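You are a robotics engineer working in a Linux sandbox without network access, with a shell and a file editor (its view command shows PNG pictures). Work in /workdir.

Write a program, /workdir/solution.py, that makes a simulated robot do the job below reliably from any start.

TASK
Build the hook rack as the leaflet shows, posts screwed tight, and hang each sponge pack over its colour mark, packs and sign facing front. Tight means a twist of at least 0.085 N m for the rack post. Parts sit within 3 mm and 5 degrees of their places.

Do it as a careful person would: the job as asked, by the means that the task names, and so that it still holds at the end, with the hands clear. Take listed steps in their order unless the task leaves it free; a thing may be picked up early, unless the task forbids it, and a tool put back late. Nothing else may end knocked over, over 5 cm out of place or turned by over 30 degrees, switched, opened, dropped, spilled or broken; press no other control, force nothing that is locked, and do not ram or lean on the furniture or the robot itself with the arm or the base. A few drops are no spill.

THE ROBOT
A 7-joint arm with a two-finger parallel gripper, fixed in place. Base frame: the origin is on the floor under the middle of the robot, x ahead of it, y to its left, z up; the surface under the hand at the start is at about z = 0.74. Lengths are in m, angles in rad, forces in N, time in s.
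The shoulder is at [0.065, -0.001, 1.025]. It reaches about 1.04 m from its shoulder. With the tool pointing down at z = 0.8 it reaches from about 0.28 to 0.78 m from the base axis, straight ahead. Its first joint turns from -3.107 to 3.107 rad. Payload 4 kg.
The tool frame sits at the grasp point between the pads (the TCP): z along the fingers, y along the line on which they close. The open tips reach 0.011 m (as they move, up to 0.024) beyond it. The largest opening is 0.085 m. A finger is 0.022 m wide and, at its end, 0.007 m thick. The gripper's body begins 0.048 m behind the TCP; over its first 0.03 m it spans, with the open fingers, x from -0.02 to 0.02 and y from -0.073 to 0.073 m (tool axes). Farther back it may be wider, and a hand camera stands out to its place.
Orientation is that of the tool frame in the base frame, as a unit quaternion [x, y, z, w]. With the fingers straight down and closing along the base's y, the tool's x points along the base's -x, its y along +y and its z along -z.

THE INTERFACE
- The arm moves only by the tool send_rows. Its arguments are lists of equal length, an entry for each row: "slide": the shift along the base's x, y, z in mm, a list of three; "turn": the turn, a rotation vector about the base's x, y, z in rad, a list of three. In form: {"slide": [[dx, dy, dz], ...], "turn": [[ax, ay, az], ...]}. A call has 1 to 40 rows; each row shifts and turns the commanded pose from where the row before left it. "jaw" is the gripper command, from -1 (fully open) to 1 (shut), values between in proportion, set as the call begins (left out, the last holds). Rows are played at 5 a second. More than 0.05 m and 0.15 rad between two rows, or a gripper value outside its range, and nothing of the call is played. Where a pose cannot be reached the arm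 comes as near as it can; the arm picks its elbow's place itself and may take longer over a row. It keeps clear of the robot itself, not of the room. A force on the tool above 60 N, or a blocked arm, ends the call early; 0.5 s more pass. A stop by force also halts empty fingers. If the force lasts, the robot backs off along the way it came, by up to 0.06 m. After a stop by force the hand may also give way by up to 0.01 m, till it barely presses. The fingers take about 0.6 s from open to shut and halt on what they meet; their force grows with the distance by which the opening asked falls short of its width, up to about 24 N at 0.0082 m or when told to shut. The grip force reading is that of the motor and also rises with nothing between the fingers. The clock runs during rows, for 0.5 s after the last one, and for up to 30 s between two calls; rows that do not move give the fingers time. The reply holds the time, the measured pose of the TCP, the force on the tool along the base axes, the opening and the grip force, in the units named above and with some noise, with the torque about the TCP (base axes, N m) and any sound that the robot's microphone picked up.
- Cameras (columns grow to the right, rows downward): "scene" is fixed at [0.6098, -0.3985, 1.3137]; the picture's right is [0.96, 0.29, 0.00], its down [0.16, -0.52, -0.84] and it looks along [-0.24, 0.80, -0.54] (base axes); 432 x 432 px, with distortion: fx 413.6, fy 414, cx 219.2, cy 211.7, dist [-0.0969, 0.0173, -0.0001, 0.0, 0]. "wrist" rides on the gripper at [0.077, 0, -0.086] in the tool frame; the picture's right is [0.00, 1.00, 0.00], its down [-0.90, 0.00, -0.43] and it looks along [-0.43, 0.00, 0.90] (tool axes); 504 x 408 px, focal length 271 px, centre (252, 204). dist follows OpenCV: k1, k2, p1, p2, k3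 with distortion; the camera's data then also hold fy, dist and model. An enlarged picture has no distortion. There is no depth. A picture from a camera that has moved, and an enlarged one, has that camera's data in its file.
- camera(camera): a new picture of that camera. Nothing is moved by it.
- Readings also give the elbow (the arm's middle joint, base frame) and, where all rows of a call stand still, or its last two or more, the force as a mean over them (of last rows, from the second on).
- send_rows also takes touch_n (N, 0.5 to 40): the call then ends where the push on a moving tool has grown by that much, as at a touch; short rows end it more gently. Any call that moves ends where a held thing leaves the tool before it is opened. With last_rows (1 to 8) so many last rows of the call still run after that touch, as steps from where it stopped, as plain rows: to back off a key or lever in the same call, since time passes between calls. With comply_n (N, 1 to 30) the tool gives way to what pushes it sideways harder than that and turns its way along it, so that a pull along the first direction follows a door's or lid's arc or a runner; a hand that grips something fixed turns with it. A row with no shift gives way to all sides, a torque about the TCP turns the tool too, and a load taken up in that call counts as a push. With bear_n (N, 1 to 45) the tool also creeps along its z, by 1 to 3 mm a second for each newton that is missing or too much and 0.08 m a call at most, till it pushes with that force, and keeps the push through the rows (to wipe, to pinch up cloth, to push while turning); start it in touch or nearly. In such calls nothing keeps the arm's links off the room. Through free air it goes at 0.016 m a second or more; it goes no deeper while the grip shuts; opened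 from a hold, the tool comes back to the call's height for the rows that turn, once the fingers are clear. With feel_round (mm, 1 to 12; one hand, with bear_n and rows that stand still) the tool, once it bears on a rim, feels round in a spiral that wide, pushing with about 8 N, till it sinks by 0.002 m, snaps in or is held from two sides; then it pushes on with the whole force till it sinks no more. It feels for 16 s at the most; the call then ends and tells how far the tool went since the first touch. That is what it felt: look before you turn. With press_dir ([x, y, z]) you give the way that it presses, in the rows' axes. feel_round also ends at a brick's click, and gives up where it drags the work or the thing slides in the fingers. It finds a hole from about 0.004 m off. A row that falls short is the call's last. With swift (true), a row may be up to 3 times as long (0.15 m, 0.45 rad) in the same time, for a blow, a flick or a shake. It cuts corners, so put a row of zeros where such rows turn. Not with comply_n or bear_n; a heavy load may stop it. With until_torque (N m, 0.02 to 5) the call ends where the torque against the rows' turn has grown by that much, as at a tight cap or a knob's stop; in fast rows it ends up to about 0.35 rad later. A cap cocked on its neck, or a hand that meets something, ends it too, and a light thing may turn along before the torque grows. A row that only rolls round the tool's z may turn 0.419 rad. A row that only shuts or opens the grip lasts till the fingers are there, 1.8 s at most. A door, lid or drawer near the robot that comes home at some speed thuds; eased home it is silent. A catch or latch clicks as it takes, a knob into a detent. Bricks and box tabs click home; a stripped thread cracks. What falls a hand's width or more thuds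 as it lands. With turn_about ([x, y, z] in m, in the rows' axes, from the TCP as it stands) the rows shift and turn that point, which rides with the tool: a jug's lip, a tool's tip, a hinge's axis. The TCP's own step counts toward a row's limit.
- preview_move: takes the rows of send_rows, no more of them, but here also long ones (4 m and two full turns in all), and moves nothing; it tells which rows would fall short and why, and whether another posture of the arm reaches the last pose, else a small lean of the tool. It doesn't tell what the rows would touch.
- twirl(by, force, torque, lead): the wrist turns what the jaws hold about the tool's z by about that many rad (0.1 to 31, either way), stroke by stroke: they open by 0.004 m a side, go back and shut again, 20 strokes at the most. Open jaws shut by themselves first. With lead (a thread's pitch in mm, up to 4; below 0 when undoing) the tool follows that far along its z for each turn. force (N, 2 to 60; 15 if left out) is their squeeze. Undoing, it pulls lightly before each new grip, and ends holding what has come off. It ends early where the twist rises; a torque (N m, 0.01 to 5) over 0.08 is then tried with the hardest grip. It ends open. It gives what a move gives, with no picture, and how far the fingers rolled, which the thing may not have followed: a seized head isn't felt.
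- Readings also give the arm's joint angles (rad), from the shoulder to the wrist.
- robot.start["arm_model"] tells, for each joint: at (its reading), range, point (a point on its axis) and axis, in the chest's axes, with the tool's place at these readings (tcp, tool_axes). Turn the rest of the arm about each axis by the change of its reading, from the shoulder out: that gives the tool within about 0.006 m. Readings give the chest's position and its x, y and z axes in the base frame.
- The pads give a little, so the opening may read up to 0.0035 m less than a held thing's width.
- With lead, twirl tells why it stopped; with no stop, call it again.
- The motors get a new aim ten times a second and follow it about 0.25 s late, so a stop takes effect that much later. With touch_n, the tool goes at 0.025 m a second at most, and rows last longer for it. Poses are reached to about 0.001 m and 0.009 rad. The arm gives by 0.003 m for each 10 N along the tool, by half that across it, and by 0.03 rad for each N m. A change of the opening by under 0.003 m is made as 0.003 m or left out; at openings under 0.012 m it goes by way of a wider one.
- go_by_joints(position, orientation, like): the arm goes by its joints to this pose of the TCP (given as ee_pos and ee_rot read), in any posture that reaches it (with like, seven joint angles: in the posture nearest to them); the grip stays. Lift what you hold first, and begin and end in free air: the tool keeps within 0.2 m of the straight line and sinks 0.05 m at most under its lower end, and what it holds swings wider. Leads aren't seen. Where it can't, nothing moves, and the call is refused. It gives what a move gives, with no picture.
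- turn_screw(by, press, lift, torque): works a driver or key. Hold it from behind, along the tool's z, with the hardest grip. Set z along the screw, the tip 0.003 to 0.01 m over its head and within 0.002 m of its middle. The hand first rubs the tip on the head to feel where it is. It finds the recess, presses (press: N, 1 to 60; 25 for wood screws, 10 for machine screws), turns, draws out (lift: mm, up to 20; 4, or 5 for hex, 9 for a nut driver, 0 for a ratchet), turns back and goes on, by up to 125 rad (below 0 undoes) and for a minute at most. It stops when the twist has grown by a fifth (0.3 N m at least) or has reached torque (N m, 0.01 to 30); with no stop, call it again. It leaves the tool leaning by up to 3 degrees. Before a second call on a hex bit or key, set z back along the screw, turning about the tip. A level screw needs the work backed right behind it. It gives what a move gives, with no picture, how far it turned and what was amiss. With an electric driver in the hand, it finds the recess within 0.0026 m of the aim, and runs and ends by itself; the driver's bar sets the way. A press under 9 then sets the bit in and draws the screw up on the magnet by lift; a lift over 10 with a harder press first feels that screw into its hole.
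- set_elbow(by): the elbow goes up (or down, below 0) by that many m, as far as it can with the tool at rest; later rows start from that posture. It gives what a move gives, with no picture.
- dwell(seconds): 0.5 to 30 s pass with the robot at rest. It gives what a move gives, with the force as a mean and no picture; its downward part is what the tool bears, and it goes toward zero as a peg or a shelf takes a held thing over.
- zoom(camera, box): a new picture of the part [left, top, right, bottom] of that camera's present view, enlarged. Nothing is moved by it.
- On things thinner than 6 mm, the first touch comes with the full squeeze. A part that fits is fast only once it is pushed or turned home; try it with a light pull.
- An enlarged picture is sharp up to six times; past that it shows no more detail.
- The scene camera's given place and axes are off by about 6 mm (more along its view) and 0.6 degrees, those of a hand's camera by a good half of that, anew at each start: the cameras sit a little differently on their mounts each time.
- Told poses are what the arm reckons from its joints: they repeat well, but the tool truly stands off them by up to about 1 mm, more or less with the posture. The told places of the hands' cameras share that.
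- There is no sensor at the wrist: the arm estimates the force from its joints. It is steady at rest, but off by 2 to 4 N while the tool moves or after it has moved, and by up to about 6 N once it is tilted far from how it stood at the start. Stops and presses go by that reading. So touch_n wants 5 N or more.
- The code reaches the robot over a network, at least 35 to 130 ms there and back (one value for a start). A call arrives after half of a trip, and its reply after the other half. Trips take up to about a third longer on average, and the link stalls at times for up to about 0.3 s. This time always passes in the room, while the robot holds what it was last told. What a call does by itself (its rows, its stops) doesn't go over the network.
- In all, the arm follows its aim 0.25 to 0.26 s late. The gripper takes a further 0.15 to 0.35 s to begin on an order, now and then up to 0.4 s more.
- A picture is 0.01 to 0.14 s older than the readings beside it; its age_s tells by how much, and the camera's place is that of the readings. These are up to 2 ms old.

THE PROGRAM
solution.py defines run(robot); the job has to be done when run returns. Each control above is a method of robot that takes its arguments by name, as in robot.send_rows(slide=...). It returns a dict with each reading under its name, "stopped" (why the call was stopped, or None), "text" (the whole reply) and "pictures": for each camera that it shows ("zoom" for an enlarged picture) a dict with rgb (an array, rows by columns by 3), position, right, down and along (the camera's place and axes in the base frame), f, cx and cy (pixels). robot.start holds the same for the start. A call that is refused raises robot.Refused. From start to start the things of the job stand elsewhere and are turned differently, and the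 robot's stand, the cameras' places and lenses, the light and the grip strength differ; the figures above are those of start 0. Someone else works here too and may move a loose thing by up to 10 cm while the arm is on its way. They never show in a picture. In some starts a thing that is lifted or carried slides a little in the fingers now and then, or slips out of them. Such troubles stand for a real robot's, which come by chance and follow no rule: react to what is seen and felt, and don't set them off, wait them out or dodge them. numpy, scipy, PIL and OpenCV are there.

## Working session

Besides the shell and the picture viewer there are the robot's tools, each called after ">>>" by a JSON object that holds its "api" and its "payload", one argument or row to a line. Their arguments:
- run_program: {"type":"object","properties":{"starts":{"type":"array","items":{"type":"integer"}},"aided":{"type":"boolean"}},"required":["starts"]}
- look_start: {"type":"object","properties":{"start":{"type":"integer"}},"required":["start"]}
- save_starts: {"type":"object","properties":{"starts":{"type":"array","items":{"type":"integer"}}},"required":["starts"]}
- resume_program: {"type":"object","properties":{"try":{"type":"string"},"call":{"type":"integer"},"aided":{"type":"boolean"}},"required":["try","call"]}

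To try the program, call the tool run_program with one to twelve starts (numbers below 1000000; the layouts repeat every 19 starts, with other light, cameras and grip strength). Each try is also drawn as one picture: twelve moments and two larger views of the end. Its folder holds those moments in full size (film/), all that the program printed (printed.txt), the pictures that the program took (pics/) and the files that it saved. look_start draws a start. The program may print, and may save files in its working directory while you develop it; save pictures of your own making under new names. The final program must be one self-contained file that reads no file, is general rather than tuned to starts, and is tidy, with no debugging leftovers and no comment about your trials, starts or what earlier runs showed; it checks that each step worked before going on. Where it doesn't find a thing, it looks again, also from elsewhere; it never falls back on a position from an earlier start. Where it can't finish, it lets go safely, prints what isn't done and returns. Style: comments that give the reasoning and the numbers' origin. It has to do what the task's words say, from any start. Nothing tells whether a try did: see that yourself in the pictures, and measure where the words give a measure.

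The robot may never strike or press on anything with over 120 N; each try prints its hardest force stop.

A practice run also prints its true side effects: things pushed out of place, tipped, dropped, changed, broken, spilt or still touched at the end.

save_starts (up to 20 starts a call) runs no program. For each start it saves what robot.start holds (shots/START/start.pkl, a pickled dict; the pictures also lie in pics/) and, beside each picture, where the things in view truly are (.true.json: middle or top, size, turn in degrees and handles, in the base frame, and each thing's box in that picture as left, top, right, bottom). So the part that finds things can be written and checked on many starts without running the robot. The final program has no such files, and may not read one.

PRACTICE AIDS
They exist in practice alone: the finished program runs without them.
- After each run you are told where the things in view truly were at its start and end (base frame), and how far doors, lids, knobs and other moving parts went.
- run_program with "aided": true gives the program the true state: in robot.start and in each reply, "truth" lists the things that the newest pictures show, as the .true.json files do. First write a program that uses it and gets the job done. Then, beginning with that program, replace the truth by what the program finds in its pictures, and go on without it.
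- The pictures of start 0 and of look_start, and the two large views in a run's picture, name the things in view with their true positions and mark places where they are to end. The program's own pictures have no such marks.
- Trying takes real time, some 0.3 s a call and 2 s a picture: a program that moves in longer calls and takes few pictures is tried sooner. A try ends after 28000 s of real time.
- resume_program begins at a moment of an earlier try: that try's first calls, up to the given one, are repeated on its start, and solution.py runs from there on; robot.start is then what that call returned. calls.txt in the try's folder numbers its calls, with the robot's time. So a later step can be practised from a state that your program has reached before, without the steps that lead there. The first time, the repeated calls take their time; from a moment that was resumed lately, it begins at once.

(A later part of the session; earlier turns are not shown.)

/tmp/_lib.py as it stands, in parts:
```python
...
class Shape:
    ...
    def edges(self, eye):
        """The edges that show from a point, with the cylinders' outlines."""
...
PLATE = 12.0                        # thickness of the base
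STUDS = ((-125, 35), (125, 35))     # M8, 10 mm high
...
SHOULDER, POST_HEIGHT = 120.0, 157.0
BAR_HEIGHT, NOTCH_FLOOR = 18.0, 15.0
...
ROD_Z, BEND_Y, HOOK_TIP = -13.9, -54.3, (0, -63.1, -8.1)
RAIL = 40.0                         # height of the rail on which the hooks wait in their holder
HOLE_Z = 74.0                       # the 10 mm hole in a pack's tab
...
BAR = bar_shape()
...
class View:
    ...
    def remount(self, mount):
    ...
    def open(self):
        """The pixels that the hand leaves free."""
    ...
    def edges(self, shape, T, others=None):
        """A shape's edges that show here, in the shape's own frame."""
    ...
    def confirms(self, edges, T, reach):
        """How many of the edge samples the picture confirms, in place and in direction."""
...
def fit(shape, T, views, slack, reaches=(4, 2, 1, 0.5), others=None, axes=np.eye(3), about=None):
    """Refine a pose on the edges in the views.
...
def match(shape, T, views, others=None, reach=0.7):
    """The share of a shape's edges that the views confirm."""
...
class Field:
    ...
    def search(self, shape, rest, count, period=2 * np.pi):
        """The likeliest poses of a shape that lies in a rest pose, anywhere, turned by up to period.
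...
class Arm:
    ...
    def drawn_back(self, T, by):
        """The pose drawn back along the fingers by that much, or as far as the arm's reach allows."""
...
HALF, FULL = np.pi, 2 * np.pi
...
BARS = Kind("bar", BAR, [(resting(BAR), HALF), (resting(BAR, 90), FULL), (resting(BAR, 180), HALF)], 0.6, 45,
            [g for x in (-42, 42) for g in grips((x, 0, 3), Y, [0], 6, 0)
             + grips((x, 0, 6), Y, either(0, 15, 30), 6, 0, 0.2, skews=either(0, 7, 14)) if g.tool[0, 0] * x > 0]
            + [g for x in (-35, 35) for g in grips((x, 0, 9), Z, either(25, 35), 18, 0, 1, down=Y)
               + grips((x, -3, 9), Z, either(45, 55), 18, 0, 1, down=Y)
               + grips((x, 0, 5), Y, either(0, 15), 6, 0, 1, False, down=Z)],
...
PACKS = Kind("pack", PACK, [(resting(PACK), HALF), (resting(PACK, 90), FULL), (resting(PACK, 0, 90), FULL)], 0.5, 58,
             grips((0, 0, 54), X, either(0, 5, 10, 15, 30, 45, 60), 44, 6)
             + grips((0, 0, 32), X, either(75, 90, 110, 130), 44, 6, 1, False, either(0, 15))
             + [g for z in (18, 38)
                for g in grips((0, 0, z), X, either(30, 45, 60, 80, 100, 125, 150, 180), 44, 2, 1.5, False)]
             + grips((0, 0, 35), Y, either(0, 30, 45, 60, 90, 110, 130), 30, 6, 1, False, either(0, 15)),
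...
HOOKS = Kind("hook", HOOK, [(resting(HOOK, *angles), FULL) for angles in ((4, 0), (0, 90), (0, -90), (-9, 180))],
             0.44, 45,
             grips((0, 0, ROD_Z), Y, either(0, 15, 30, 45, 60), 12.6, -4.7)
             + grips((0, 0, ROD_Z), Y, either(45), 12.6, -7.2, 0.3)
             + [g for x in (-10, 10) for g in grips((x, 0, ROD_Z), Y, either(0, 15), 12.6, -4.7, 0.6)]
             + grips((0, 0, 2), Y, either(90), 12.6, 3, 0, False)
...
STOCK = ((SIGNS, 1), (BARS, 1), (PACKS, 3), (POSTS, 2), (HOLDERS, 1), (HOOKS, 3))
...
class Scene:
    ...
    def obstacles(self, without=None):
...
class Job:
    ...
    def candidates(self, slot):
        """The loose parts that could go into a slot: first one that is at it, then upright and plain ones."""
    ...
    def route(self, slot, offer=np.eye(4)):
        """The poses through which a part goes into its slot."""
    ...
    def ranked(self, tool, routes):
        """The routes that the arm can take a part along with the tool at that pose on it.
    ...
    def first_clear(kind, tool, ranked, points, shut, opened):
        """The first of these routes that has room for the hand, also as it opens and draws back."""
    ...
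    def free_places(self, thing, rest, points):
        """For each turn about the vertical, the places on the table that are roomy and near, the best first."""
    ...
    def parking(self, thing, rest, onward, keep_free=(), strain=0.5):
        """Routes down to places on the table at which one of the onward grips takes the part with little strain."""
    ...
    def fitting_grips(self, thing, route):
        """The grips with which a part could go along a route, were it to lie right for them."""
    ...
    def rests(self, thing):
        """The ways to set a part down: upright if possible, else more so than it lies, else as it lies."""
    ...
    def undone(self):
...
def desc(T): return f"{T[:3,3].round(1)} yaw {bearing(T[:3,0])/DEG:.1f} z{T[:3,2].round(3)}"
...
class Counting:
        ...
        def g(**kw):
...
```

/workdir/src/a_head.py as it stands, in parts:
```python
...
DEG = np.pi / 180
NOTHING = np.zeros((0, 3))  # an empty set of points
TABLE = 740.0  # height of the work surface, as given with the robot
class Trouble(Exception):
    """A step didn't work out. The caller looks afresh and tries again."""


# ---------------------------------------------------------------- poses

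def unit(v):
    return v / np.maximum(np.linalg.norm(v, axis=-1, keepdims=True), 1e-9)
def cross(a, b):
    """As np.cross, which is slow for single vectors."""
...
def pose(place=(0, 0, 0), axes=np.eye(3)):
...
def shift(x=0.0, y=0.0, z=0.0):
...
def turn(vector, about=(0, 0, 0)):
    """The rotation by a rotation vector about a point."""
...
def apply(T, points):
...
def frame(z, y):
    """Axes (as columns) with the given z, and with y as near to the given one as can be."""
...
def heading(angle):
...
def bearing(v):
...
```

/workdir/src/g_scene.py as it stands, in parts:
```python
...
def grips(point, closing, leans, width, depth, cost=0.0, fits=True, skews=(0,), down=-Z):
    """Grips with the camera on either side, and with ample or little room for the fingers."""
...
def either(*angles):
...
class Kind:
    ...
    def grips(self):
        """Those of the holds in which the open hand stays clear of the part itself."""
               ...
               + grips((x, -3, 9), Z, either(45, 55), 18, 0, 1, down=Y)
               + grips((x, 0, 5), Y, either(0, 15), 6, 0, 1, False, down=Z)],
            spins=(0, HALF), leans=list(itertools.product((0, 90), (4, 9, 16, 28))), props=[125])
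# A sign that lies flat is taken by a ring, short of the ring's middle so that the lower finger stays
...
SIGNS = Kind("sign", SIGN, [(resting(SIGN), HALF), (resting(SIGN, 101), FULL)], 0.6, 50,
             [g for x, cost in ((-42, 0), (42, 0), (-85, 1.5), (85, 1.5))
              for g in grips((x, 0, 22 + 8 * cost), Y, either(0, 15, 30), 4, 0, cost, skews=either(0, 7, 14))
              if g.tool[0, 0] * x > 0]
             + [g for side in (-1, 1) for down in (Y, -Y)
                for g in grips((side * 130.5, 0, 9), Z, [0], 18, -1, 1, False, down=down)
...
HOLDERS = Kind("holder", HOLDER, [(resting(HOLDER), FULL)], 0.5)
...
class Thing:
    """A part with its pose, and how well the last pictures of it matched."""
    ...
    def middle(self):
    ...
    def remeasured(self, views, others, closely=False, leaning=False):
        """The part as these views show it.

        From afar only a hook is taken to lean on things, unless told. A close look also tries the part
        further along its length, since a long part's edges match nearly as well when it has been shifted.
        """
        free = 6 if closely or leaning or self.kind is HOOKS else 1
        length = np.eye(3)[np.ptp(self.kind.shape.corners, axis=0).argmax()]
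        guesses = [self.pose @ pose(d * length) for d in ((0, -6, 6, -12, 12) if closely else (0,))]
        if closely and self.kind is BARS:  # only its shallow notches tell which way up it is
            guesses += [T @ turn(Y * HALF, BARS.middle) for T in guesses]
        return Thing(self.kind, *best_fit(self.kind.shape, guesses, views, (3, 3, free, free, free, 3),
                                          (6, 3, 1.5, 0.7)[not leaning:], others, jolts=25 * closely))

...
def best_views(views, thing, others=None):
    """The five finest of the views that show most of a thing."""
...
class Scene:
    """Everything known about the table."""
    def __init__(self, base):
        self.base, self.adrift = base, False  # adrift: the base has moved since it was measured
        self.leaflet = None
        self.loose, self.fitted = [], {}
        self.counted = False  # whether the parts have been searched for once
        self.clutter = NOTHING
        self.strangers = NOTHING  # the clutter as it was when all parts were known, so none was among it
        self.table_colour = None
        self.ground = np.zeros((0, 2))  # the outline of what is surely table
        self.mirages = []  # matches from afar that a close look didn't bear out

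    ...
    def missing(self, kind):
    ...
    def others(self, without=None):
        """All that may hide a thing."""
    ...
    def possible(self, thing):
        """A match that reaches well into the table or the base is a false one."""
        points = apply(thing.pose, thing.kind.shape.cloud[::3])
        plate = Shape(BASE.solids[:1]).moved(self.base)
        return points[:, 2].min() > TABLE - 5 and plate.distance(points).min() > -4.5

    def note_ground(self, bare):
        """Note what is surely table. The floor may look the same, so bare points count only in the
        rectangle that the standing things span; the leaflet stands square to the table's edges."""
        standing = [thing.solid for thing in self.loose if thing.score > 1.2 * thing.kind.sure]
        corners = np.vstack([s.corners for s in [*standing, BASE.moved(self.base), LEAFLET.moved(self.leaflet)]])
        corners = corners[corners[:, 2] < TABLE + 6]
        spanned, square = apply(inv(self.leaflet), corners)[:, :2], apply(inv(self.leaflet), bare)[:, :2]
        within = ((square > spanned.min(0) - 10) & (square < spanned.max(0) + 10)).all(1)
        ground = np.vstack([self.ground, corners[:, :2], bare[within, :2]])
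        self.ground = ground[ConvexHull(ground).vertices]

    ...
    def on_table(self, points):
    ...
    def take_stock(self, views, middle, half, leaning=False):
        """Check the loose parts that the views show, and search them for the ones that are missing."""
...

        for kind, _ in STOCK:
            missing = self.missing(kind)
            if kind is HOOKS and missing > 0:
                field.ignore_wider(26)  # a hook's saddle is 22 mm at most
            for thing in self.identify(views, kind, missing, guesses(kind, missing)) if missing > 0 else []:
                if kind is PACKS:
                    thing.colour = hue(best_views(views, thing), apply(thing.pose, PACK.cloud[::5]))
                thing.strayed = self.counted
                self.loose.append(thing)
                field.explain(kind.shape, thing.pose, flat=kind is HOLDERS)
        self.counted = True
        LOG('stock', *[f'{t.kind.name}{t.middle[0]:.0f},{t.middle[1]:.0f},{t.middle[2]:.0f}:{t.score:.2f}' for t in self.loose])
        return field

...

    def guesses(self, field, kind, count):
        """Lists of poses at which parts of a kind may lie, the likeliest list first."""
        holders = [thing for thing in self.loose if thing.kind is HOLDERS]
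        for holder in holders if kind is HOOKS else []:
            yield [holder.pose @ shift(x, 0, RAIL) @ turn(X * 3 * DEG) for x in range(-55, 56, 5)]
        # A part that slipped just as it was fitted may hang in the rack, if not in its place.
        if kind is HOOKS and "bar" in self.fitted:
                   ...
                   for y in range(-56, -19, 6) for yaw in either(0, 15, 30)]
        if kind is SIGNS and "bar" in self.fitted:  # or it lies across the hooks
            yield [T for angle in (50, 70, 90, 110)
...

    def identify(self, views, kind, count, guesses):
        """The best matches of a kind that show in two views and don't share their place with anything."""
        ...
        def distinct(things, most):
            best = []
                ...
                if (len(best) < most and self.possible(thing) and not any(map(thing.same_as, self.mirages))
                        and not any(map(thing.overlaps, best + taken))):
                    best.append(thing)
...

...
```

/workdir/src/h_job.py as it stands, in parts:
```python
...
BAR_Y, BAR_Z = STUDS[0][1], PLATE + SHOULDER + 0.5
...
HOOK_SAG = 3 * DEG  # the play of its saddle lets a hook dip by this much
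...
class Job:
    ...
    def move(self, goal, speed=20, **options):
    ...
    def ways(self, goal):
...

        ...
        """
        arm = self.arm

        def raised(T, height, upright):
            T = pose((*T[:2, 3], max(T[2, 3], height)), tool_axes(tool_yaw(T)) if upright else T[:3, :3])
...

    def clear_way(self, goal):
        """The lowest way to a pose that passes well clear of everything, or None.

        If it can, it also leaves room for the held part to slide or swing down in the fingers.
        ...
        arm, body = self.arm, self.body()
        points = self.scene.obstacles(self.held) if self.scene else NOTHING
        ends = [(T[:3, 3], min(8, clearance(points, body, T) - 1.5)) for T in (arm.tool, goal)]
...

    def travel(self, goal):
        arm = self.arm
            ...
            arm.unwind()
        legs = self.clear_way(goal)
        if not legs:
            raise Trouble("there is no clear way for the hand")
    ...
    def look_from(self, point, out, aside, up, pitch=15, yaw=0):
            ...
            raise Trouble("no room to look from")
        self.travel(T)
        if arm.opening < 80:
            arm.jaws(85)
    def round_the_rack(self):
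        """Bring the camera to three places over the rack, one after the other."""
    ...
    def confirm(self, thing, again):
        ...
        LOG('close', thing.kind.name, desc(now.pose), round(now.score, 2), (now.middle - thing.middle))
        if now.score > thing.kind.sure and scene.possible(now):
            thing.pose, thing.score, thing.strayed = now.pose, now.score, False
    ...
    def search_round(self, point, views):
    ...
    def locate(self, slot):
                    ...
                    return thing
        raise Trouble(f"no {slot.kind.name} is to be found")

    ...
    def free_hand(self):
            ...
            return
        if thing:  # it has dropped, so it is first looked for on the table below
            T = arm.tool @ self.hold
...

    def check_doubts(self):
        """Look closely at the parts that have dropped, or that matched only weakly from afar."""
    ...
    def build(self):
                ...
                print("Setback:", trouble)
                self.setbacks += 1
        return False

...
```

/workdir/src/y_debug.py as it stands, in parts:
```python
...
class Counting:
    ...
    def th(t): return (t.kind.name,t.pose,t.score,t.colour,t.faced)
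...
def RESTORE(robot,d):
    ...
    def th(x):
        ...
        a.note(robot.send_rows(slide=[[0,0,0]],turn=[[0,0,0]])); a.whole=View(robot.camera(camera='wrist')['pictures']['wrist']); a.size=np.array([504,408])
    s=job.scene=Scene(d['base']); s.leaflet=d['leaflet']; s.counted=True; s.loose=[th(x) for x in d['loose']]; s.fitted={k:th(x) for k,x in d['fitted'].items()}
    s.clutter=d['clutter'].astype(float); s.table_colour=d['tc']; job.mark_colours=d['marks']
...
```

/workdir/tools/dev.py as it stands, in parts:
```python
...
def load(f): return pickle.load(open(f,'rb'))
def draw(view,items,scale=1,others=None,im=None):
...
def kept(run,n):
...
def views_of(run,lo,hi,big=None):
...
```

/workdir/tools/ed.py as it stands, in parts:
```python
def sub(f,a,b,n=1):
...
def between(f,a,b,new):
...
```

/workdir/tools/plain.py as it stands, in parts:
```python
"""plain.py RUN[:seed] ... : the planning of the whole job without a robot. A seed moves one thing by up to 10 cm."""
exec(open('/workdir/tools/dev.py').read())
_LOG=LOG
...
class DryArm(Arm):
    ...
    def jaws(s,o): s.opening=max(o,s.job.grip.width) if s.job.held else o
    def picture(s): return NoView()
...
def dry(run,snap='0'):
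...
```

```bash
cd /workdir; grep -H -E "stopped.*(held|left the|slip)|TROUBLE.*(slipped|held)" runs/0[123]*/log.txt | grep -v TROUBLE | sed 's/runs.//; s/.log.txt:/ /' | cut -c1-150 | awk '{$0=$0; print}' | sed 's/stopped in row/row/; s/: .*//' | while read l; do r=$(echo $l | cut -d' ' -f1); n=$(echo $l | cut -d' ' -f2 | tr -d '[]'); c=$(awk -v n=$n '{k=substr($1,2,length($1)-2)+0} k<n && /closed/{c=k} k<n && / plan /&&!/inf/{p=$3} END{print p, c}' runs/$r/log.txt); t1=$(awk -v n=$n '$1==n+1{print $2}' runs/$r/calls.txt); t0=$(awk -v n=${c#* } '$1==n+1{print $2}' runs/$r/calls.txt); echo "$(echo $l | sed 's/stopped//; s/\] \[[^]]*\] [0-9.]* row/] row/') $c dt=$(python3 -c "print(round(${t1:-0}-${t0:-0},1))") $(tail -1 runs/$r/printed.txt | cut -c1-12)"; done
```

```text
013_start0 [109]  [557.2 275.5 923. ] row 14 post 106 dt=4.9 ('NOT DONE',
015_start0 [113]  [519.3 419.7 856.1] row 31 post 110 dt=8.5 ('NOT DONE',
016_start17 [156] twirl 513.8 3.9 6.119532281841738 [0.2, -0.17, -0.09] fingers rolled post 147 dt=123.5 ('NOT DONE',
017_start0 [80] twirl 228.7 3.4 2.030080282098379 [0.02, 0.27, 0.04] fingers rolled post 70 dt=127.4 ('NOT DONE',
017_start0 [209]  [298.3 238.1 799.4] row 7 bar 208 dt=1.2 ('NOT DONE',
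017_start1 [431]  [456.8 194.3 957.6] row 8 sign 428 dt=4.3 DONE
017_start16 [77] twirl 246.8 5.0 3.8151692913612223 [0.02, -0.1, 0.04] fingers rolled post 68 dt=132.3 DONE
019_start10 [317]  [383.2 444.1 930.1] row 9 pack 314 dt=7.7 DONE
019_start10 [421]  [577. 357.4 867.4] row 30 pack 418 dt=8.2 DONE
019_start10 [492]  [492.5 513.3 852.7] row 11 pack 489 dt=4.4 DONE
019_start2 [275]  [324.4 471.7 841.2] row 8 pack 274 dt=1.0 DONE
019_start9 [388]  [468. 243.7 870.4] row 17 pack 385 dt=8.5 ('NOT DONE',
020_start12 [175]  [684.8 166.5 798.8] row 6 post 174 dt=1.3 ('NOT DONE',
020_start18 [174]  [309.8 384.5 800. ] row 6 post 173 dt=1.2 ('NOT DONE',
025_start12 [350]  [378.3 529.3 847.1] row 9 pack 347 dt=4.1 DONE
025_start4 [289]  [302.3 507.8 850.8] row 6 pack 286 dt=3.3 DONE
025_start9 [105]  [450.6 356.6 912.8] row 18 post 102 dt=8.0 DONE
028_start0 [352]  [403.5 253.5 878.7] row 13 pack 349 dt=4.8 DONE
028_start15 [387]  [448.3 254.8 817.9] row 8 sign 386 dt=1.1 
028_start18 [142] twirl 460.7 6.3 3.830771528511426 [-0.26, -0.11, -0.2] fingers rolled post 126 dt=146.4 DONE
030_start15 [96]  [438.5 448.8 949. ] row 21 post 93 dt=6.9 ('NOT DONE',
031_start15 [160]  [563. 320.3 976.7] row 15 bar 157 dt=5.3 DONE
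031_start15 [383]  [309.4 341.7 891.1] row 8 pack 380 dt=4.1 DONE
```

```bash
cd /workdir; ls runs/035_start29 | grep snap | tr '\n' ' '; grep -E "close bar" runs/035_start29/log.txt | cut -c1-110 | sed -n '4,16p'; cat > /tmp/t5.py <<'E'
exec(open('/workdir/tools/plain.py').read())
for run,snap in (('029_start0','2'),('035_start29','2_3')):
    job=dry(run,snap); s=job.scene; slot=job.undone()[0]; thing=job.candidates(slot)[0]; route=job.route(slot)
    if run[2]=='9' and thing.pose[2,2]>0: thing.pose=thing.pose@turn(Y*HALF,BARS.middle)
    print(run,slot.name,desc(thing.pose),thing.score)
    fitting=job.fitting_grips(thing,route); rests=job.rests(thing); pts=s.obstacles(thing)
    starts=[[thing.pose@turn(Z*a)] for a in BARS.spins]
    can=[g for g in BARS.grips if job.first_clear(BARS,g.take,job.ranked(g.take,starts),pts,g.width,g.gap)[1]]
    f=lambda gs:sorted({(g.width,round(g.tool[0,3]),*g.tool[:3,2].round(2).tolist()) for g in gs})
    print(' takes',f(can)); print(' fitting',[x for x in f(fitting) if x[0]==18])
    for rest in rests:
        print(' rest',rest[2,2].round(2),[len(l) for l in job.free_places(thing,rest,pts)],[len(job.parking(thing,rest,o,(),2.5)) for o in (fitting,BARS.grips)])
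E
python3 /tmp/t5.py
```

```text
snap0.pkl snap1.pkl snap2.pkl snap2_1.pkl snap2_2.pkl snap2_3.pkl snap2_4.pkl snap99_5.pkl [190] close bar [523.4  95.9 747.7] yaw 8.2 z[ 0.14 -0.99 -0.01] 0.46 [ 0.07 -0.3  -0.18]
[199] close bar [532.4  97.2 748. ] yaw 8.1 z[ 0.14 -0.99 -0.  ] 0.44 [-0.55 -0.14 -0.07]
[273] close bar [909.9 163.1 742.4] yaw 45.2 z[ 0.71 -0.7  -0.09] 0.38 [ 1.42 -1.64 -8.33]
[282] close bar [973.5 222.5 750.5] yaw 45.2 z[ 0.71 -0.7   0.06] 0.32 [  3.1    6.57 -19.08]
[330] close bar [784.   49.2 755.9] yaw 45.2 z[ 0.64 -0.64  0.42] 0.31 [-3.96  3.99 12.56]
[366] close bar [960.9 226.4 771.4] yaw 44.4 z[ 0.68 -0.68  0.27] 0.26 [ -9.64 -10.63   3.71]
[422] close bar [634.6 459.4 799.3] yaw 125.1 z[ 0.7   0.66 -0.27] 0.21 [-3.62 -3.81 -9.76]
[431] close bar [676.6 403.8 750.4] yaw 130.8 z[0.73 0.63 0.25] 0.8 [ 5.69  0.25 -1.74]
[440] close bar [679.3 400.7 750.5] yaw 130.8 z[0.74 0.64 0.22] 0.79 [ 2.81 -3.07 -0.16]
[447] close bar [679.  401.9 749. ] yaw 130.2 z[0.74 0.63 0.24] 0.7 [-0.31  1.15 -1.27]
[454] close bar [678.8 402.1 749. ] yaw 129.9 z[0.73 0.63 0.26] 0.71 [-0.28  0.16  0.13]
[501] close bar [718.7 -20.6 749.3] yaw 45.0 z[ 0.64 -0.64  0.43] 0.23 [-0.33  0.91  3.87]
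[510] close bar [740.6 -16.6 826.9] yaw 45.4 z[ 0.69 -0.68 -0.26] 0.43 [ 8.75  3.81 19.18]Traceback (most recent call last):
  File "/tmp/t5.py", line 3, in <module>
    job=dry(run,snap); s=job.scene; slot=job.undone()[0]; thing=job.candidates(slot)[0]; route=job.route(slot)
  File "<string>", line 40, in dry
  File "<string>", line 8, in load
FileNotFoundError: [Errno 2] No such file or directory: '/workdir/runs/029_start0/snap2.pkl'
```

```bash
cd /workdir; cat > /tmp/t6.py <<'E'
exec(open('/workdir/tools/dev.py').read())
import re
K={k.name:k for k,_ in STOCK}; R={}
for d in sorted(glob.glob('runs/03[015]_*')):
    run=d[5:]; have=sorted(int(f[-8:-4]) for f in glob.glob(d+'/v*.pkl')); lines=open(d+'/log.txt').read().split('\n'); c=0
    for i,l in enumerate(lines):
        m=re.match(r'\[(\d+)\] close (\w+) \[(.*?)\] yaw (\S+) z\[(.*?)\] (\S+)',l)
        if not m: continue
        n,k,sc=int(m[1]),K[m[2]],float(m[6])
        if sc<0.7*k.sure: continue
        z=unit(np.array(m[5].split(),float)); h=heading(float(m[4])*DEG)
        if abs(z[2])>0.2: x=unit(h-Z*(h@z)/z[2])
        elif k in (HOOKS,PACKS): continue
        else: x=unit(h-z*(h@z))
        T=pose(np.array(m[3].split(),float),frame(z,np.cross(z,x)))
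        V=[kept(run,j) for j in have if n-7<=j<=n]; V=[v for v,w in zip(V[1:],V) if np.allclose(v.eye,w.eye,atol=1)]
        T,s=fit(k.shape,T,V,(.5,.5,.5,1,1,.3),(.7,))
        L=np.ptp(k.shape.corners,axis=0).argmax(); tot=cnt=0
        for v in V:
            e=v.edges(k.shape,T); e=e[np.abs(e[:,3+L])<0.8]
            if len(e)>5: tot+=v.confirms(e,T,.7); cnt+=len(e)
        nxt=next((x for x in lines[i+1:] if re.search(r'closed|close |TROUBLE',x)),'')
        R.setdefault((k.name,'closed' in nxt),[]).append((round(tot/(cnt+15)/s,2),round(s,2),cnt))
for k,v in sorted(R.items()):
    v.sort(); print(k,len(v),' '.join(f'{a}/{b}' for a,b,c in (v[:8] if k[1] else v[::max(1,len(v)//14)])))
E
time python3 /tmp/t6.py
```

```text
('bar', False) 19 0.24/0.45 0.39/0.39 0.42/0.37 0.42/0.44 0.43/0.42 0.44/0.47 0.46/0.47 0.49/0.36 0.52/0.39 0.53/0.49 0.6/0.3 0.61/0.5 0.66/0.53 0.67/0.59 0.77/0.52 0.8/0.68 0.82/0.43 0.82/0.65 0.9/0.66
('bar', True) 16 0.65/0.7 0.67/0.71 0.7/0.68 0.73/0.73 0.74/0.63 0.76/0.76 0.76/0.76 0.76/0.77
('hook', False) 12 0.39/0.31 0.42/0.31 0.48/0.29 0.51/0.41 0.55/0.33 0.56/0.24 0.58/0.3 0.6/0.23 0.62/0.33 0.73/0.28 0.75/0.23 0.83/0.34
('hook', True) 32 0.77/0.57 0.77/0.64 0.77/0.65 0.79/0.57 0.79/0.57 0.8/0.55 0.8/0.62 0.81/0.53
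('pack', False) 3 0.9/0.72 1.07/0.63 1.19/0.14
('pack', True) 26 0.9/0.7 0.97/0.71 0.99/0.64 0.99/0.67 0.99/0.71 0.99/0.74 0.99/0.77 1.0/0.66
('post', False) 14 0.32/0.17 0.52/0.47 0.63/0.56 0.69/0.58 0.72/0.61 0.77/0.54 0.78/0.61 0.79/0.63 0.79/0.64 0.8/0.61 0.8/0.62 0.88/0.59 0.93/0.58 0.93/0.6
('post', True) 53 0.27/0.52 0.29/0.53 0.51/0.43 0.51/0.48 0.56/0.42 0.66/0.52 0.66/0.57 0.68/0.52
('sign', False) 3 0.81/0.67 0.9/0.69 0.95/0.57
('sign', True) 7 0.73/0.8 0.82/0.73 0.84/0.73 0.88/0.71 0.88/0.73 0.89/0.7 0.95/0.63
real	0m7.927s
user	0m7.851s
sys	0m0.336s
```

```bash
cd /workdir; cat > /tmp/e7.py <<'E'
exec(open('/workdir/tools/ed.py').read())
H='src/h_job.py'; G='src/g_scene.py'; D='src/y_debug.py'
sub(G,'''        if closely and self.kind is BARS:''','''        if closely and self.kind.long:
            further = [self.pose @ shift(x) for x in range(-130, 131, 5)]
            guesses += sorted(further, key=lambda T: -match(self.kind.shape, T, views, others, 2))[:3]
        if closely and self.kind is BARS:''')
sub(G,'''        self.counted = False  # whether the parts have been searched for once
''','''        self.first_views, self.first_things = [], []  # of the first search, before anything was handled
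''')
sub(G,"thing.strayed = self.counted","thing.strayed = bool(self.first_views)")
sub(G,'''        self.counted = True
''','''        if not self.first_views:
            self.first_views, self.first_things = views, [Thing(thing.kind, thing.pose) for thing in self.loose]
''')
sub(G,'''    def note_ground(self, bare):''','''    def scenery(self, thing):
        """Whether a match was there already when all such parts were known to be elsewhere, and so is a false one."""
        alike = [first for first in self.first_things if first.kind is thing.kind]
        if len(alike) < dict(STOCK)[thing.kind] or any(map(thing.overlaps, self.first_things)):
            return False
        views = best_views(self.first_views, thing)
        return fit(thing.kind.shape, thing.pose, views, (1, 1, 1, 0.5, 0.5, 0.5), (1.5, 0.7))[1] > 0.7 * thing.score

    def note_ground(self, bare):''')
sub(G,'''and not any(map(thing.overlaps, best + taken))):''','''and not any(map(thing.overlaps, best + taken)) and not self.scenery(thing)):''')
sub(D,"s.counted=True;","s.first_things=[th(x) for x in d.get('first',[])]; s.first_views=[a.whole] if robot else [];")
E
python3 /tmp/e7.py; cat > /tmp/t7.py <<'E'
exec(open('/workdir/tools/dev.py').read())
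def with_first(run,snap):
    job=RESTORE(None,load(f'runs/{run}/snap{snap}.pkl')); s=job.scene; d=load(f'runs/{run}/snap0.pkl')
    s.first_things=RESTORE(None,d).scene.loose
    V=views_of(run,6,d['n']); s.first_views=[v for v in V if v.rgb.shape[1]>600 or v.focal<300]
    for v in s.first_views: v.remount(job.arm.mount)
    return job
_sc=Scene.scenery
def loud(s,t):
    r=_sc(s,t); V=best_views(s.first_views,t)
    print('   cand',t.kind.name,t.middle.round(),round(t.score,2),'old',round(fit(t.kind.shape,t.pose,V,(1,1,1,.5,.5,.5),(1.5,.7))[1],2),r); return r
def search(run,snap,kind,ns,point=None):
    job=with_first(run,snap); s=job.scene; s.loose=[t for t in s.loose if t.kind is not kind]; t0=time.time()
    V=[kept(run,n) for n in ns]; print(run,ns)
    if point is not None: job.search_round(np.array([*point,750.]),V)
    else:
        c=s.base[:3,3]; s.take_stock(V,pose((*c[:2],TABLE))@turn(Z*bearing(c-job.arm.shoulder))@shift(x=-30),(340,520))
    print(round(time.time()-t0),'s'); return job
if sys.argv[0].endswith('t7.py'):
    Scene.scenery=loud
    search('035_start29','2_1',BARS,(165,168,171),(461,121))
    search('035_start29','2_1',BARS,(183,186,189),(525,87))
    search('035_start29','2_1',BARS,[v.n for v in views_of('035_start29',200,268,True)][:6])
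E
python3 /tmp/t7.py | sed 's/pack[0-9,:.]* //g; s/hook[0-9,:.-]*//g' | uniq
```

```text
035_start29 (165, 168, 171)
   cand bar [453.  81. 750.] 0.19 old 0.04 False
   cand bar [455.  78. 747.] 0.44 old 0.03 False
   cand bar [528.  94. 750.] 0.17 old 0.04 False
   cand bar [455.  78. 747.] 0.44 old 0.03 False
   cand bar [528.  94. 750.] 0.17 old 0.04 False
   cand bar [440.  86. 761.] 0.14 old 0.04 False
   cand bar [440.  76. 760.] 0.12 old 0.03 False
   cand bar [455.  78. 747.] 0.44 old 0.03 False
   cand bar [536.  93. 760.] 0.23 old 0.03 False
   cand bar [440.  86. 761.] 0.14 old 0.04 False
   cand bar [455.  78. 747.] 0.44 old 0.03 False
   cand bar [536.  93. 760.] 0.23 old 0.03 False
   cand bar [440.  86. 761.] 0.14 old 0.04 False
   cand bar [369. 102. 761.] 0.13 old 0.06 False
   cand bar [455.  78. 747.] 0.49 old 0.04 False
   cand bar [536.  93. 760.] 0.23 old 0.03 False
   cand bar [363. 107. 774.] 0.21 old 0.08 False
   cand bar [419.  38. 783.] 0.21 old 0.07 False
   cand bar [364. 107. 774.] 0.21 old 0.08 False
stock sign450,201,766:0.65 holder653,58,760:0.60   
35 s
035_start29 (183, 186, 189)
   cand bar [452.  79. 749.] 0.15 old 0.04 False
   cand bar [480.  79. 753.] 0.11 old 0.03 False
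   cand bar [458.  78. 746.] 0.5 old 0.04 False
   cand bar [535.  97. 749.] 0.18 old 0.04 False
   cand bar [458.  78. 746.] 0.5 old 0.04 False
   cand bar [535.  97. 749.] 0.18 old 0.04 False
   cand bar [495.  79. 761.] 0.13 old 0.04 False
   cand bar [439.  18. 761.] 0.09 old 0.09 True
   cand bar [458.  78. 746.] 0.5 old 0.04 False
   cand bar [389.  74. 759.] 0.23 old 0.03 False
   cand bar [535.  97. 749.] 0.18 old 0.04 False
   cand bar [540.  83. 761.] 0.18 old 0.03 False
   cand bar [458.  78. 746.] 0.5 old 0.04 False
   cand bar [389.  74. 759.] 0.23 old 0.03 False
   cand bar [535.  97. 749.] 0.18 old 0.04 False
   cand bar [458.  62. 750.] 0.18 old 0.03 False
   cand bar [458.  78. 746.] 0.5 old 0.04 False
   cand bar [454.  91. 777.] 0.28 old 0.04 False
   cand bar [389.  74. 759.] 0.23 old 0.03 False
   cand bar [419.  86. 773.] 0.2 old 0.02 False
   cand bar [456.  91. 777.] 0.33 old 0.03 False
stock sign449,201,766:0.62 holder653,58,760:0.60   
41 s
035_start29 [210, 215, 220, 225, 231, 237]
   cand bar [777.  28. 748.] 0.26 old 0.18 False
   cand bar [153. 598. 750.] 0.19 old 0.15 True
   cand bar [758.   4. 748.] 0.31 old 0.23 True
   cand bar [774.  20. 748.] 0.3 old 0.28 True
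   cand bar [777.  28. 748.] 0.26 old 0.18 False
   cand bar [129. 573. 748.] 0.26 old 0.3 True
   cand bar [140. 585. 748.] 0.24 old 0.23 True
   cand bar [116. 560. 749.] 0.22 old 0.24 True
   cand bar [162. 608. 748.] 0.21 old 0.14 False
   cand bar [456.  82. 750.] 0.15 old 0.04 False
   cand bar [777.  28. 748.] 0.26 old 0.18 False
   cand bar [162. 608. 748.] 0.21 old 0.14 False
   cand bar [753.  14. 760.] 0.16 old 0.1 False
   cand bar [456.  82. 750.] 0.15 old 0.04 False
   cand bar [777.  28. 748.] 0.26 old 0.18 False
   cand bar [735. -11. 760.] 0.25 old 0.13 False
   cand bar [162. 608. 748.] 0.21 old 0.14 False
   cand bar [456.  82. 750.] 0.15 old 0.04 False
   cand bar [777.  28. 748.] 0.26 old 0.18 False
   cand bar [735. -11. 760.] 0.25 old 0.13 False
   cand bar [132. 574. 749.] 0.23 old 0.28 True
   cand bar [116. 553. 761.] 0.22 old 0.22 True
   cand bar [125. 565. 760.] 0.22 old 0.21 True
   cand bar [133. 573. 761.] 0.22 old 0.21 True
   cand bar [162. 608. 748.] 0.21 old 0.14 False
   cand bar [478.  89. 750.] 0.18 old 0.04 False
   cand bar [743.  -4. 761.] 0.45 old 0.24 False
stock sign450,202,766:0.68 holder653,58,760:0.59    bar743,-4,761:0.45
29 s
```

```bash
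cd /workdir; cat > /tmp/e8.py <<'E'
exec(open('/workdir/tools/ed.py').read())
H='src/h_job.py'; G='src/g_scene.py'; D='src/y_debug.py'
sub(G,'''        return points[:, 2].min() > TABLE - 5 and plate''','''        overhangs = len(self.ground) and not self.on_table(points[points[:, 2].argmin()])
        return points[:, 2].min() > TABLE - (15 if overhangs else 5) and plate''')
sub(G,"[1] > 0.7 * thing.score","[1] > 0.5 * thing.score")
E
python3 /tmp/e8.py; cat > /tmp/t8.py <<'E'
exec(open('/tmp/t7.py').read())
job=search('035_start29','2_1',BARS,(165,168,171),(461,121)); s=job.scene
t=[t for t in s.loose if t.kind is BARS][0]; V=[kept('035_start29',n) for n in (184,187,190)]
n=t.remeasured(V,s.others(t),closely=True); print(desc(n.pose),n.score,s.possible(n))
m=Thing(BARS,t.pose@shift(70)).remeasured(V,s.others(t),closely=True); print(desc(m.pose),m.score)
pickle.dump(n.pose,open('/tmp/bar29.pkl','wb'))
cv2.imwrite('view/a.png',np.hstack([draw(v,[(BAR,n.pose)],1,s.others(t)) for v in V]))
E
python3 /tmp/t8.py | sed 's/pack[0-9,:.]* //g; s/hook[0-9,:.-]*//g'
```

```text
035_start29 (165, 168, 171)
stock sign450,201,766:0.65 holder653,58,760:0.60    bar455,77,745:0.58
35 s
[453.36  85.89 745.71] yaw 8.21 z[ 0.14 -0.99 -0.02] 0.6214005974123735 True
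[453.36  85.89 745.71] yaw 8.21 z[ 0.14 -0.99 -0.02] 0.6214005974123735
```

View /workdir/view/a.png

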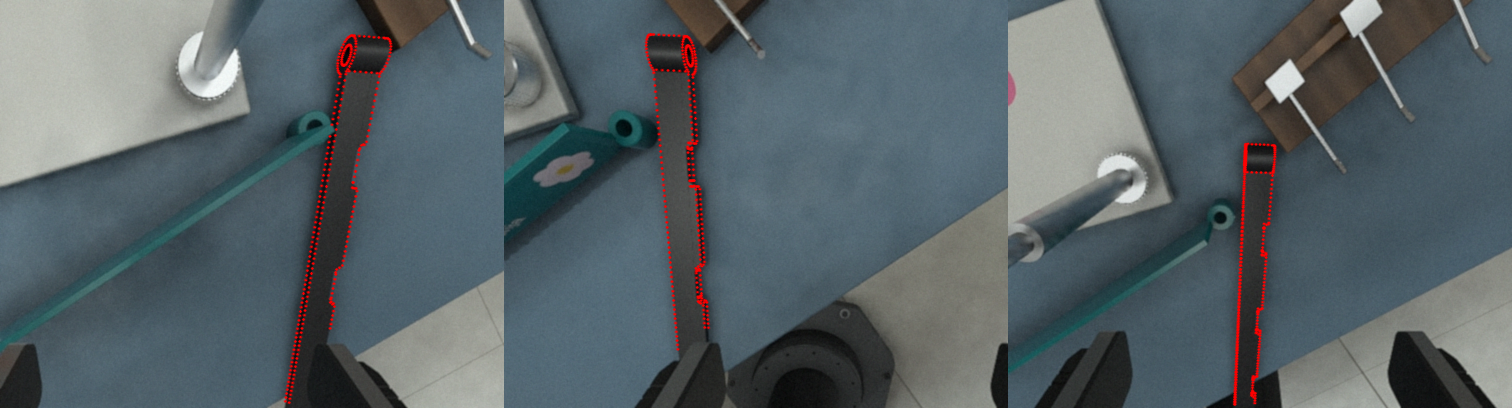

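```bash
cd /workdir; cat > /tmp/e9.py <<'E'
exec(open('/workdir/tools/ed.py').read())
H='src/h_job.py'; G='src/g_scene.py'; D='src/y_debug.py'
between(G,"    def guesses(self, field, kind, count):","        if kind is SIGNS and \"bar\" in self.fitted:",'''    def perches(self, kind):
        """The poses at which a part may hang in the rack if it has slipped over it, in its place or not."""
        if kind is HOOKS and "bar" in self.fitted:
            return [self.base @ shift(x, BAR_Y, BAR_Z + NOTCH_FLOOR + 1.5) @ turn(Z * spin) @ turn(X * HOOK_SAG)
                    for x in range(-105, 106, 7) for spin in (0, HALF)]
        if kind is PACKS:
            return [pose(apply(hook.pose, (0, y, ROD_Z - 3)) - HOLE_Z * Z, self.base[:3, :3]) @ turn(Z * yaw * DEG)
                    for hook in self.fitted.values() if hook.kind is HOOKS
                    for y in range(-56, -19, 6) for yaw in either(0, 15, 30)]
        if not kind.long or len(self.fitted) < 2:
            return []
        # One ring runs down its pin, till it is home or jams. The other does too, or stands on its pin, or misses it.
        home = BAR_Z + BAR_HEIGHT * (kind is SIGNS)
        return [self.base @ shift(0, BAR_Y, z) @ turn(Z * yaw * DEG, x * X) @ turn(Y * np.sign(x) * rise * DEG, x * X)
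                for z in np.arange(home, PLATE + POST_HEIGHT + 1, 6) for x, _ in STUDS
                for yaw, rise in [(0, 0), (0, 4), *((yaw, -4) for yaw in either(0, 3, 6, 9))]]

    def hazards(self):
        """Points that cover where in the rack a part may hang, as long as it isn't known where it is."""
        unsure = [kind for kind, _ in STOCK if self.missing(kind) or any(t.kind is kind and t.doubtful for t in self.loose)]
        points = np.vstack([NOTHING] + [apply(T, kind.shape.cloud) for kind in unsure for T in self.perches(kind)])
        return 8 * np.unique((points / 8).round(), axis=0)

    def guesses(self, field, kind, count):
        """Lists of poses at which parts of a kind may lie, the likeliest list first."""
        holders = [thing for thing in self.loose if thing.kind is HOLDERS]
        for holder in holders if kind is HOOKS else []:
            yield [holder.pose @ shift(x, 0, RAIL) @ turn(X * 3 * DEG) for x in range(-55, 56, 5)]
        yield self.perches(kind)
''')
sub(H,'''    def clear_way(self, goal):
        """The lowest way to a pose that passes well clear of everything, or None.
''','''    def clear_way(self, goal, hazards=NOTHING):
        """The lowest way to a pose that passes well clear of everything, and of some further points; or None.
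''')
sub(H,"points = self.scene.obstacles(self.held) if self.scene else NOTHING","points = np.vstack([self.scene.obstacles(self.held), hazards]) if self.scene else NOTHING")
sub(H,"def travel(self, goal):","def travel(self, goal, hazards=NOTHING):")
sub(H,"        legs = self.clear_way(goal)\n","        legs = self.clear_way(goal, hazards) or len(hazards) and self.clear_way(goal)\n")
sub(H,'''        arm = self.arm
        azimuth, points = bearing(point - arm.shoulder), self.scene.obstacles()
''','''        arm, hazards = self.arm, self.scene.hazards()
        azimuth, points = bearing(point - arm.shoulder), np.vstack([self.scene.obstacles(), hazards])
''')
sub(H,'''        self.travel(T)
        if arm.opening < 80:''','''        self.travel(T, hazards)
        if arm.opening < 80:''')
sub(H,'''        if now.score > thing.kind.sure and scene.possible(now):''','''        # In an unusual pose fewer of its edges may show, so a second look asks for less.
        if now.score > (1, 0.85)[again] * thing.kind.sure and scene.possible(now) and not scene.scenery(now):''')
between(H,"        if thing:  # it has dropped, so","    def check_doubts(self):",'''        if thing:  # it has dropped, most likely onto the table below
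            T = arm.tool @ self.hold
            thing.pose = pose((*T[:2, 3], TABLE)) @ turn(Z * bearing(T[:3, 0])) @ thing.kind.rests[0][0]
            self.held, thing.faced, thing.score = None, not thing.kind.front, 0.0
            arm.jaws(self.grip.gap)
        arm.move(arm.drawn_back(arm.tool, 60), 10)
        if thing and any(np.linalg.norm((P - thing.pose)[:2, 3]) < 50 for P in self.scene.perches(thing.kind)):
            self.look_in_rack(thing)

    def look_in_rack(self, thing):
        """See whether the rack has caught a part that dropped over it."""
        scene, views = self.scene, [self.arm.picture() for _ in self.round_the_rack()]
        scene.loose.remove(thing)
        for found in scene.identify(views, thing.kind, 1, [(scene.perches(thing.kind), True)]):
            thing.pose = found.pose
        scene.loose.append(thing)

''')
sub('src/a_head.py','''    """A step didn't work out. The caller looks afresh and tries again."""
''','''    """A step didn't work out. The caller looks afresh and tries again."""


class Lost(Trouble):
    """A thorough search for a part was in vain, so there is little use in many more."""
''')
sub(H,'raise Trouble(f"no {slot.kind.name} is to be found")','raise Lost(f"no {slot.kind.name} is to be found")')
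sub(H,"                self.setbacks += 1\n","                self.setbacks += 4 if isinstance(trouble, Lost) else 1\n")
sub(G,'''               + grips((x, 0, 5), Y, either(0, 15), 6, 0, 1, False, down=Z)],''','''               + grips((x, 0, 5), Y, either(0, 15), 6, 0, 1, False, down=Z)]
            + [g for x in either(0, 35) for g in grips((x, 0, 9), Z, either(0, 12), 18 - 3 * (x == 0), 2, 1, False, down=Y)],''')
E
python3 /tmp/e9.py; cat > /tmp/t5.py <<'E'
exec(open('/workdir/tools/plain.py').read())
for run,snap in (('028_start0','2'),('035_start29','2')):
    job=dry(run,snap); s=job.scene; slot=job.undone()[0]; thing=job.candidates(slot)[0]; route=job.route(slot)
    if run[2]=='8' and thing.pose[2,2]>0: thing.pose=thing.pose@turn(Y*HALF,BARS.middle)
    if run[2]=='5': thing.pose=load('/tmp/bar29.pkl')
    print(run,slot.name,desc(thing.pose),thing.score)
    fitting=job.fitting_grips(thing,route); rests=job.rests(thing); pts=s.obstacles(thing)
    starts=[[thing.pose@turn(Z*a)] for a in BARS.spins]
    can=[g for g in BARS.grips if job.first_clear(BARS,g.take,job.ranked(g.take,starts),pts,g.width,g.gap)[1]]
    f=lambda gs:sorted({(g.width,round(g.tool[0,3]),*g.tool[:3,2].round(2).tolist()) for g in gs})
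    print(' takes',f(can)); print(' fitting',[x for x in f(fitting) if x[0]==18])
    for rest in rests:
        print(' rest',rest[2,2].round(2),[len(l) for l in job.free_places(thing,rest,pts)],[len(job.parking(thing,rest,o,(),2.5)) for o in (fitting,BARS.grips)])
E
python3 /tmp/t5.py
```

```text
028_start0 bar [325.45 207.88 756.33] yaw -48.00 z[-0.02 -0.02 -1.  ] 0.6086799424819862
 takes [(6, -41, 0.26, 0.0, 0.97), (6, -35, 0.0, 0.0, 1.0), (6, -29, -0.26, 0.0, 0.97), (6, 29, 0.26, 0.0, 0.97), (6, 35, 0.0, 0.0, 1.0), (6, 41, -0.26, 0.0, 0.97)]
 fitting [(18, -55, 0.82, 0.57, 0.0), (18, -52, 0.71, 0.71, 0.0), (18, -49, 0.57, 0.82, 0.0), (18, -45, 0.42, 0.91, 0.0), (18, -18, -0.71, 0.71, 0.0), (18, -15, -0.82, 0.57, 0.0), (18, 15, 0.82, 0.57, 0.0), (18, 18, 0.71, 0.71, 0.0), (18, 21, 0.57, 0.82, 0.0), (18, 49, -0.57, 0.82, 0.0), (18, 52, -0.71, 0.71, 0.0)]
 rest 1.0 [0, 2, 0, 0, 7, 3, 0, 2, 0, 0, 7, 3] [22, 22]
 rest 0.0 [0, 0, 0, 0, 9, 3, 0, 0, 0, 0, 8, 3] [18, 18]
 rest -0.57 [0, 1, 0, 0, 9, 3, 0, 0, 0, 0, 8, 2] [18, 18]
 rest -1.0 [13, 0, 0, 0, 0, 2, 14, 0, 0, 0, 0, 2] [0, 16]
035_start29 bar [453.36  85.89 745.71] yaw 8.21 z[ 0.14 -0.99 -0.02] 0.6366956339230148
 takes [(15, 0, 0.0, 1.0, 0.0), (18, -40, 0.21, 0.98, 0.0), (18, -35, 0.0, 1.0, 0.0), (18, 35, 0.0, 1.0, 0.0)]
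 fitting [(18, -55, 0.82, 0.57, 0.0), (18, -49, 0.57, 0.82, 0.0), (18, -45, 0.42, 0.91, 0.0), (18, -18, -0.71, 0.71, 0.0), (18, -15, -0.82, 0.57, 0.0), (18, 18, 0.71, 0.71, 0.0), (18, 21, 0.57, 0.82, 0.0), (18, 52, -0.71, 0.71, 0.0), (18, 55, -0.82, 0.57, 0.0)]
 rest 1.0 [0, 0, 0, 0, 0, 0, 0, 0, 0, 0, 0, 0] [0, 0]
 rest -0.02 [0, 0, 0, 0, 0, 0, 0, 0, 0, 0, 0, 0] [0, 0]
```

```bash
cd /workdir && ls && wc -l src/*.py && python3 tools/final.py /tmp/final_test.py && wc -l /tmp/final_test.py
```

```text
cal0.npy
cal17.npy
pics
runs
shots
solution.py
src
start0
tools
view
    93 src/a_head.py
   135 src/b_shape.py
    83 src/c_models.py
   192 src/d_vision.py
   236 src/e_find.py
   182 src/f_arm.py
   438 src/g_scene.py
   938 src/h_job.py
    12 src/i_run.py
    76 src/y_debug.py
    27 src/z_run.py
  2412 total
LEFT 370 def open(self):
LONG 1006 125 + [g for x in either(0, 35) for g in grips((x, 0, 9), Z, either(0, 12)
LONG 1301 124 unsure = [kind for kind, _ in STOCK if self.missing(kind) or any(t.kin
UNUSED local explain bare
UNDEFINED build trouble
2279 lines
2279 /tmp/final_test.py
```

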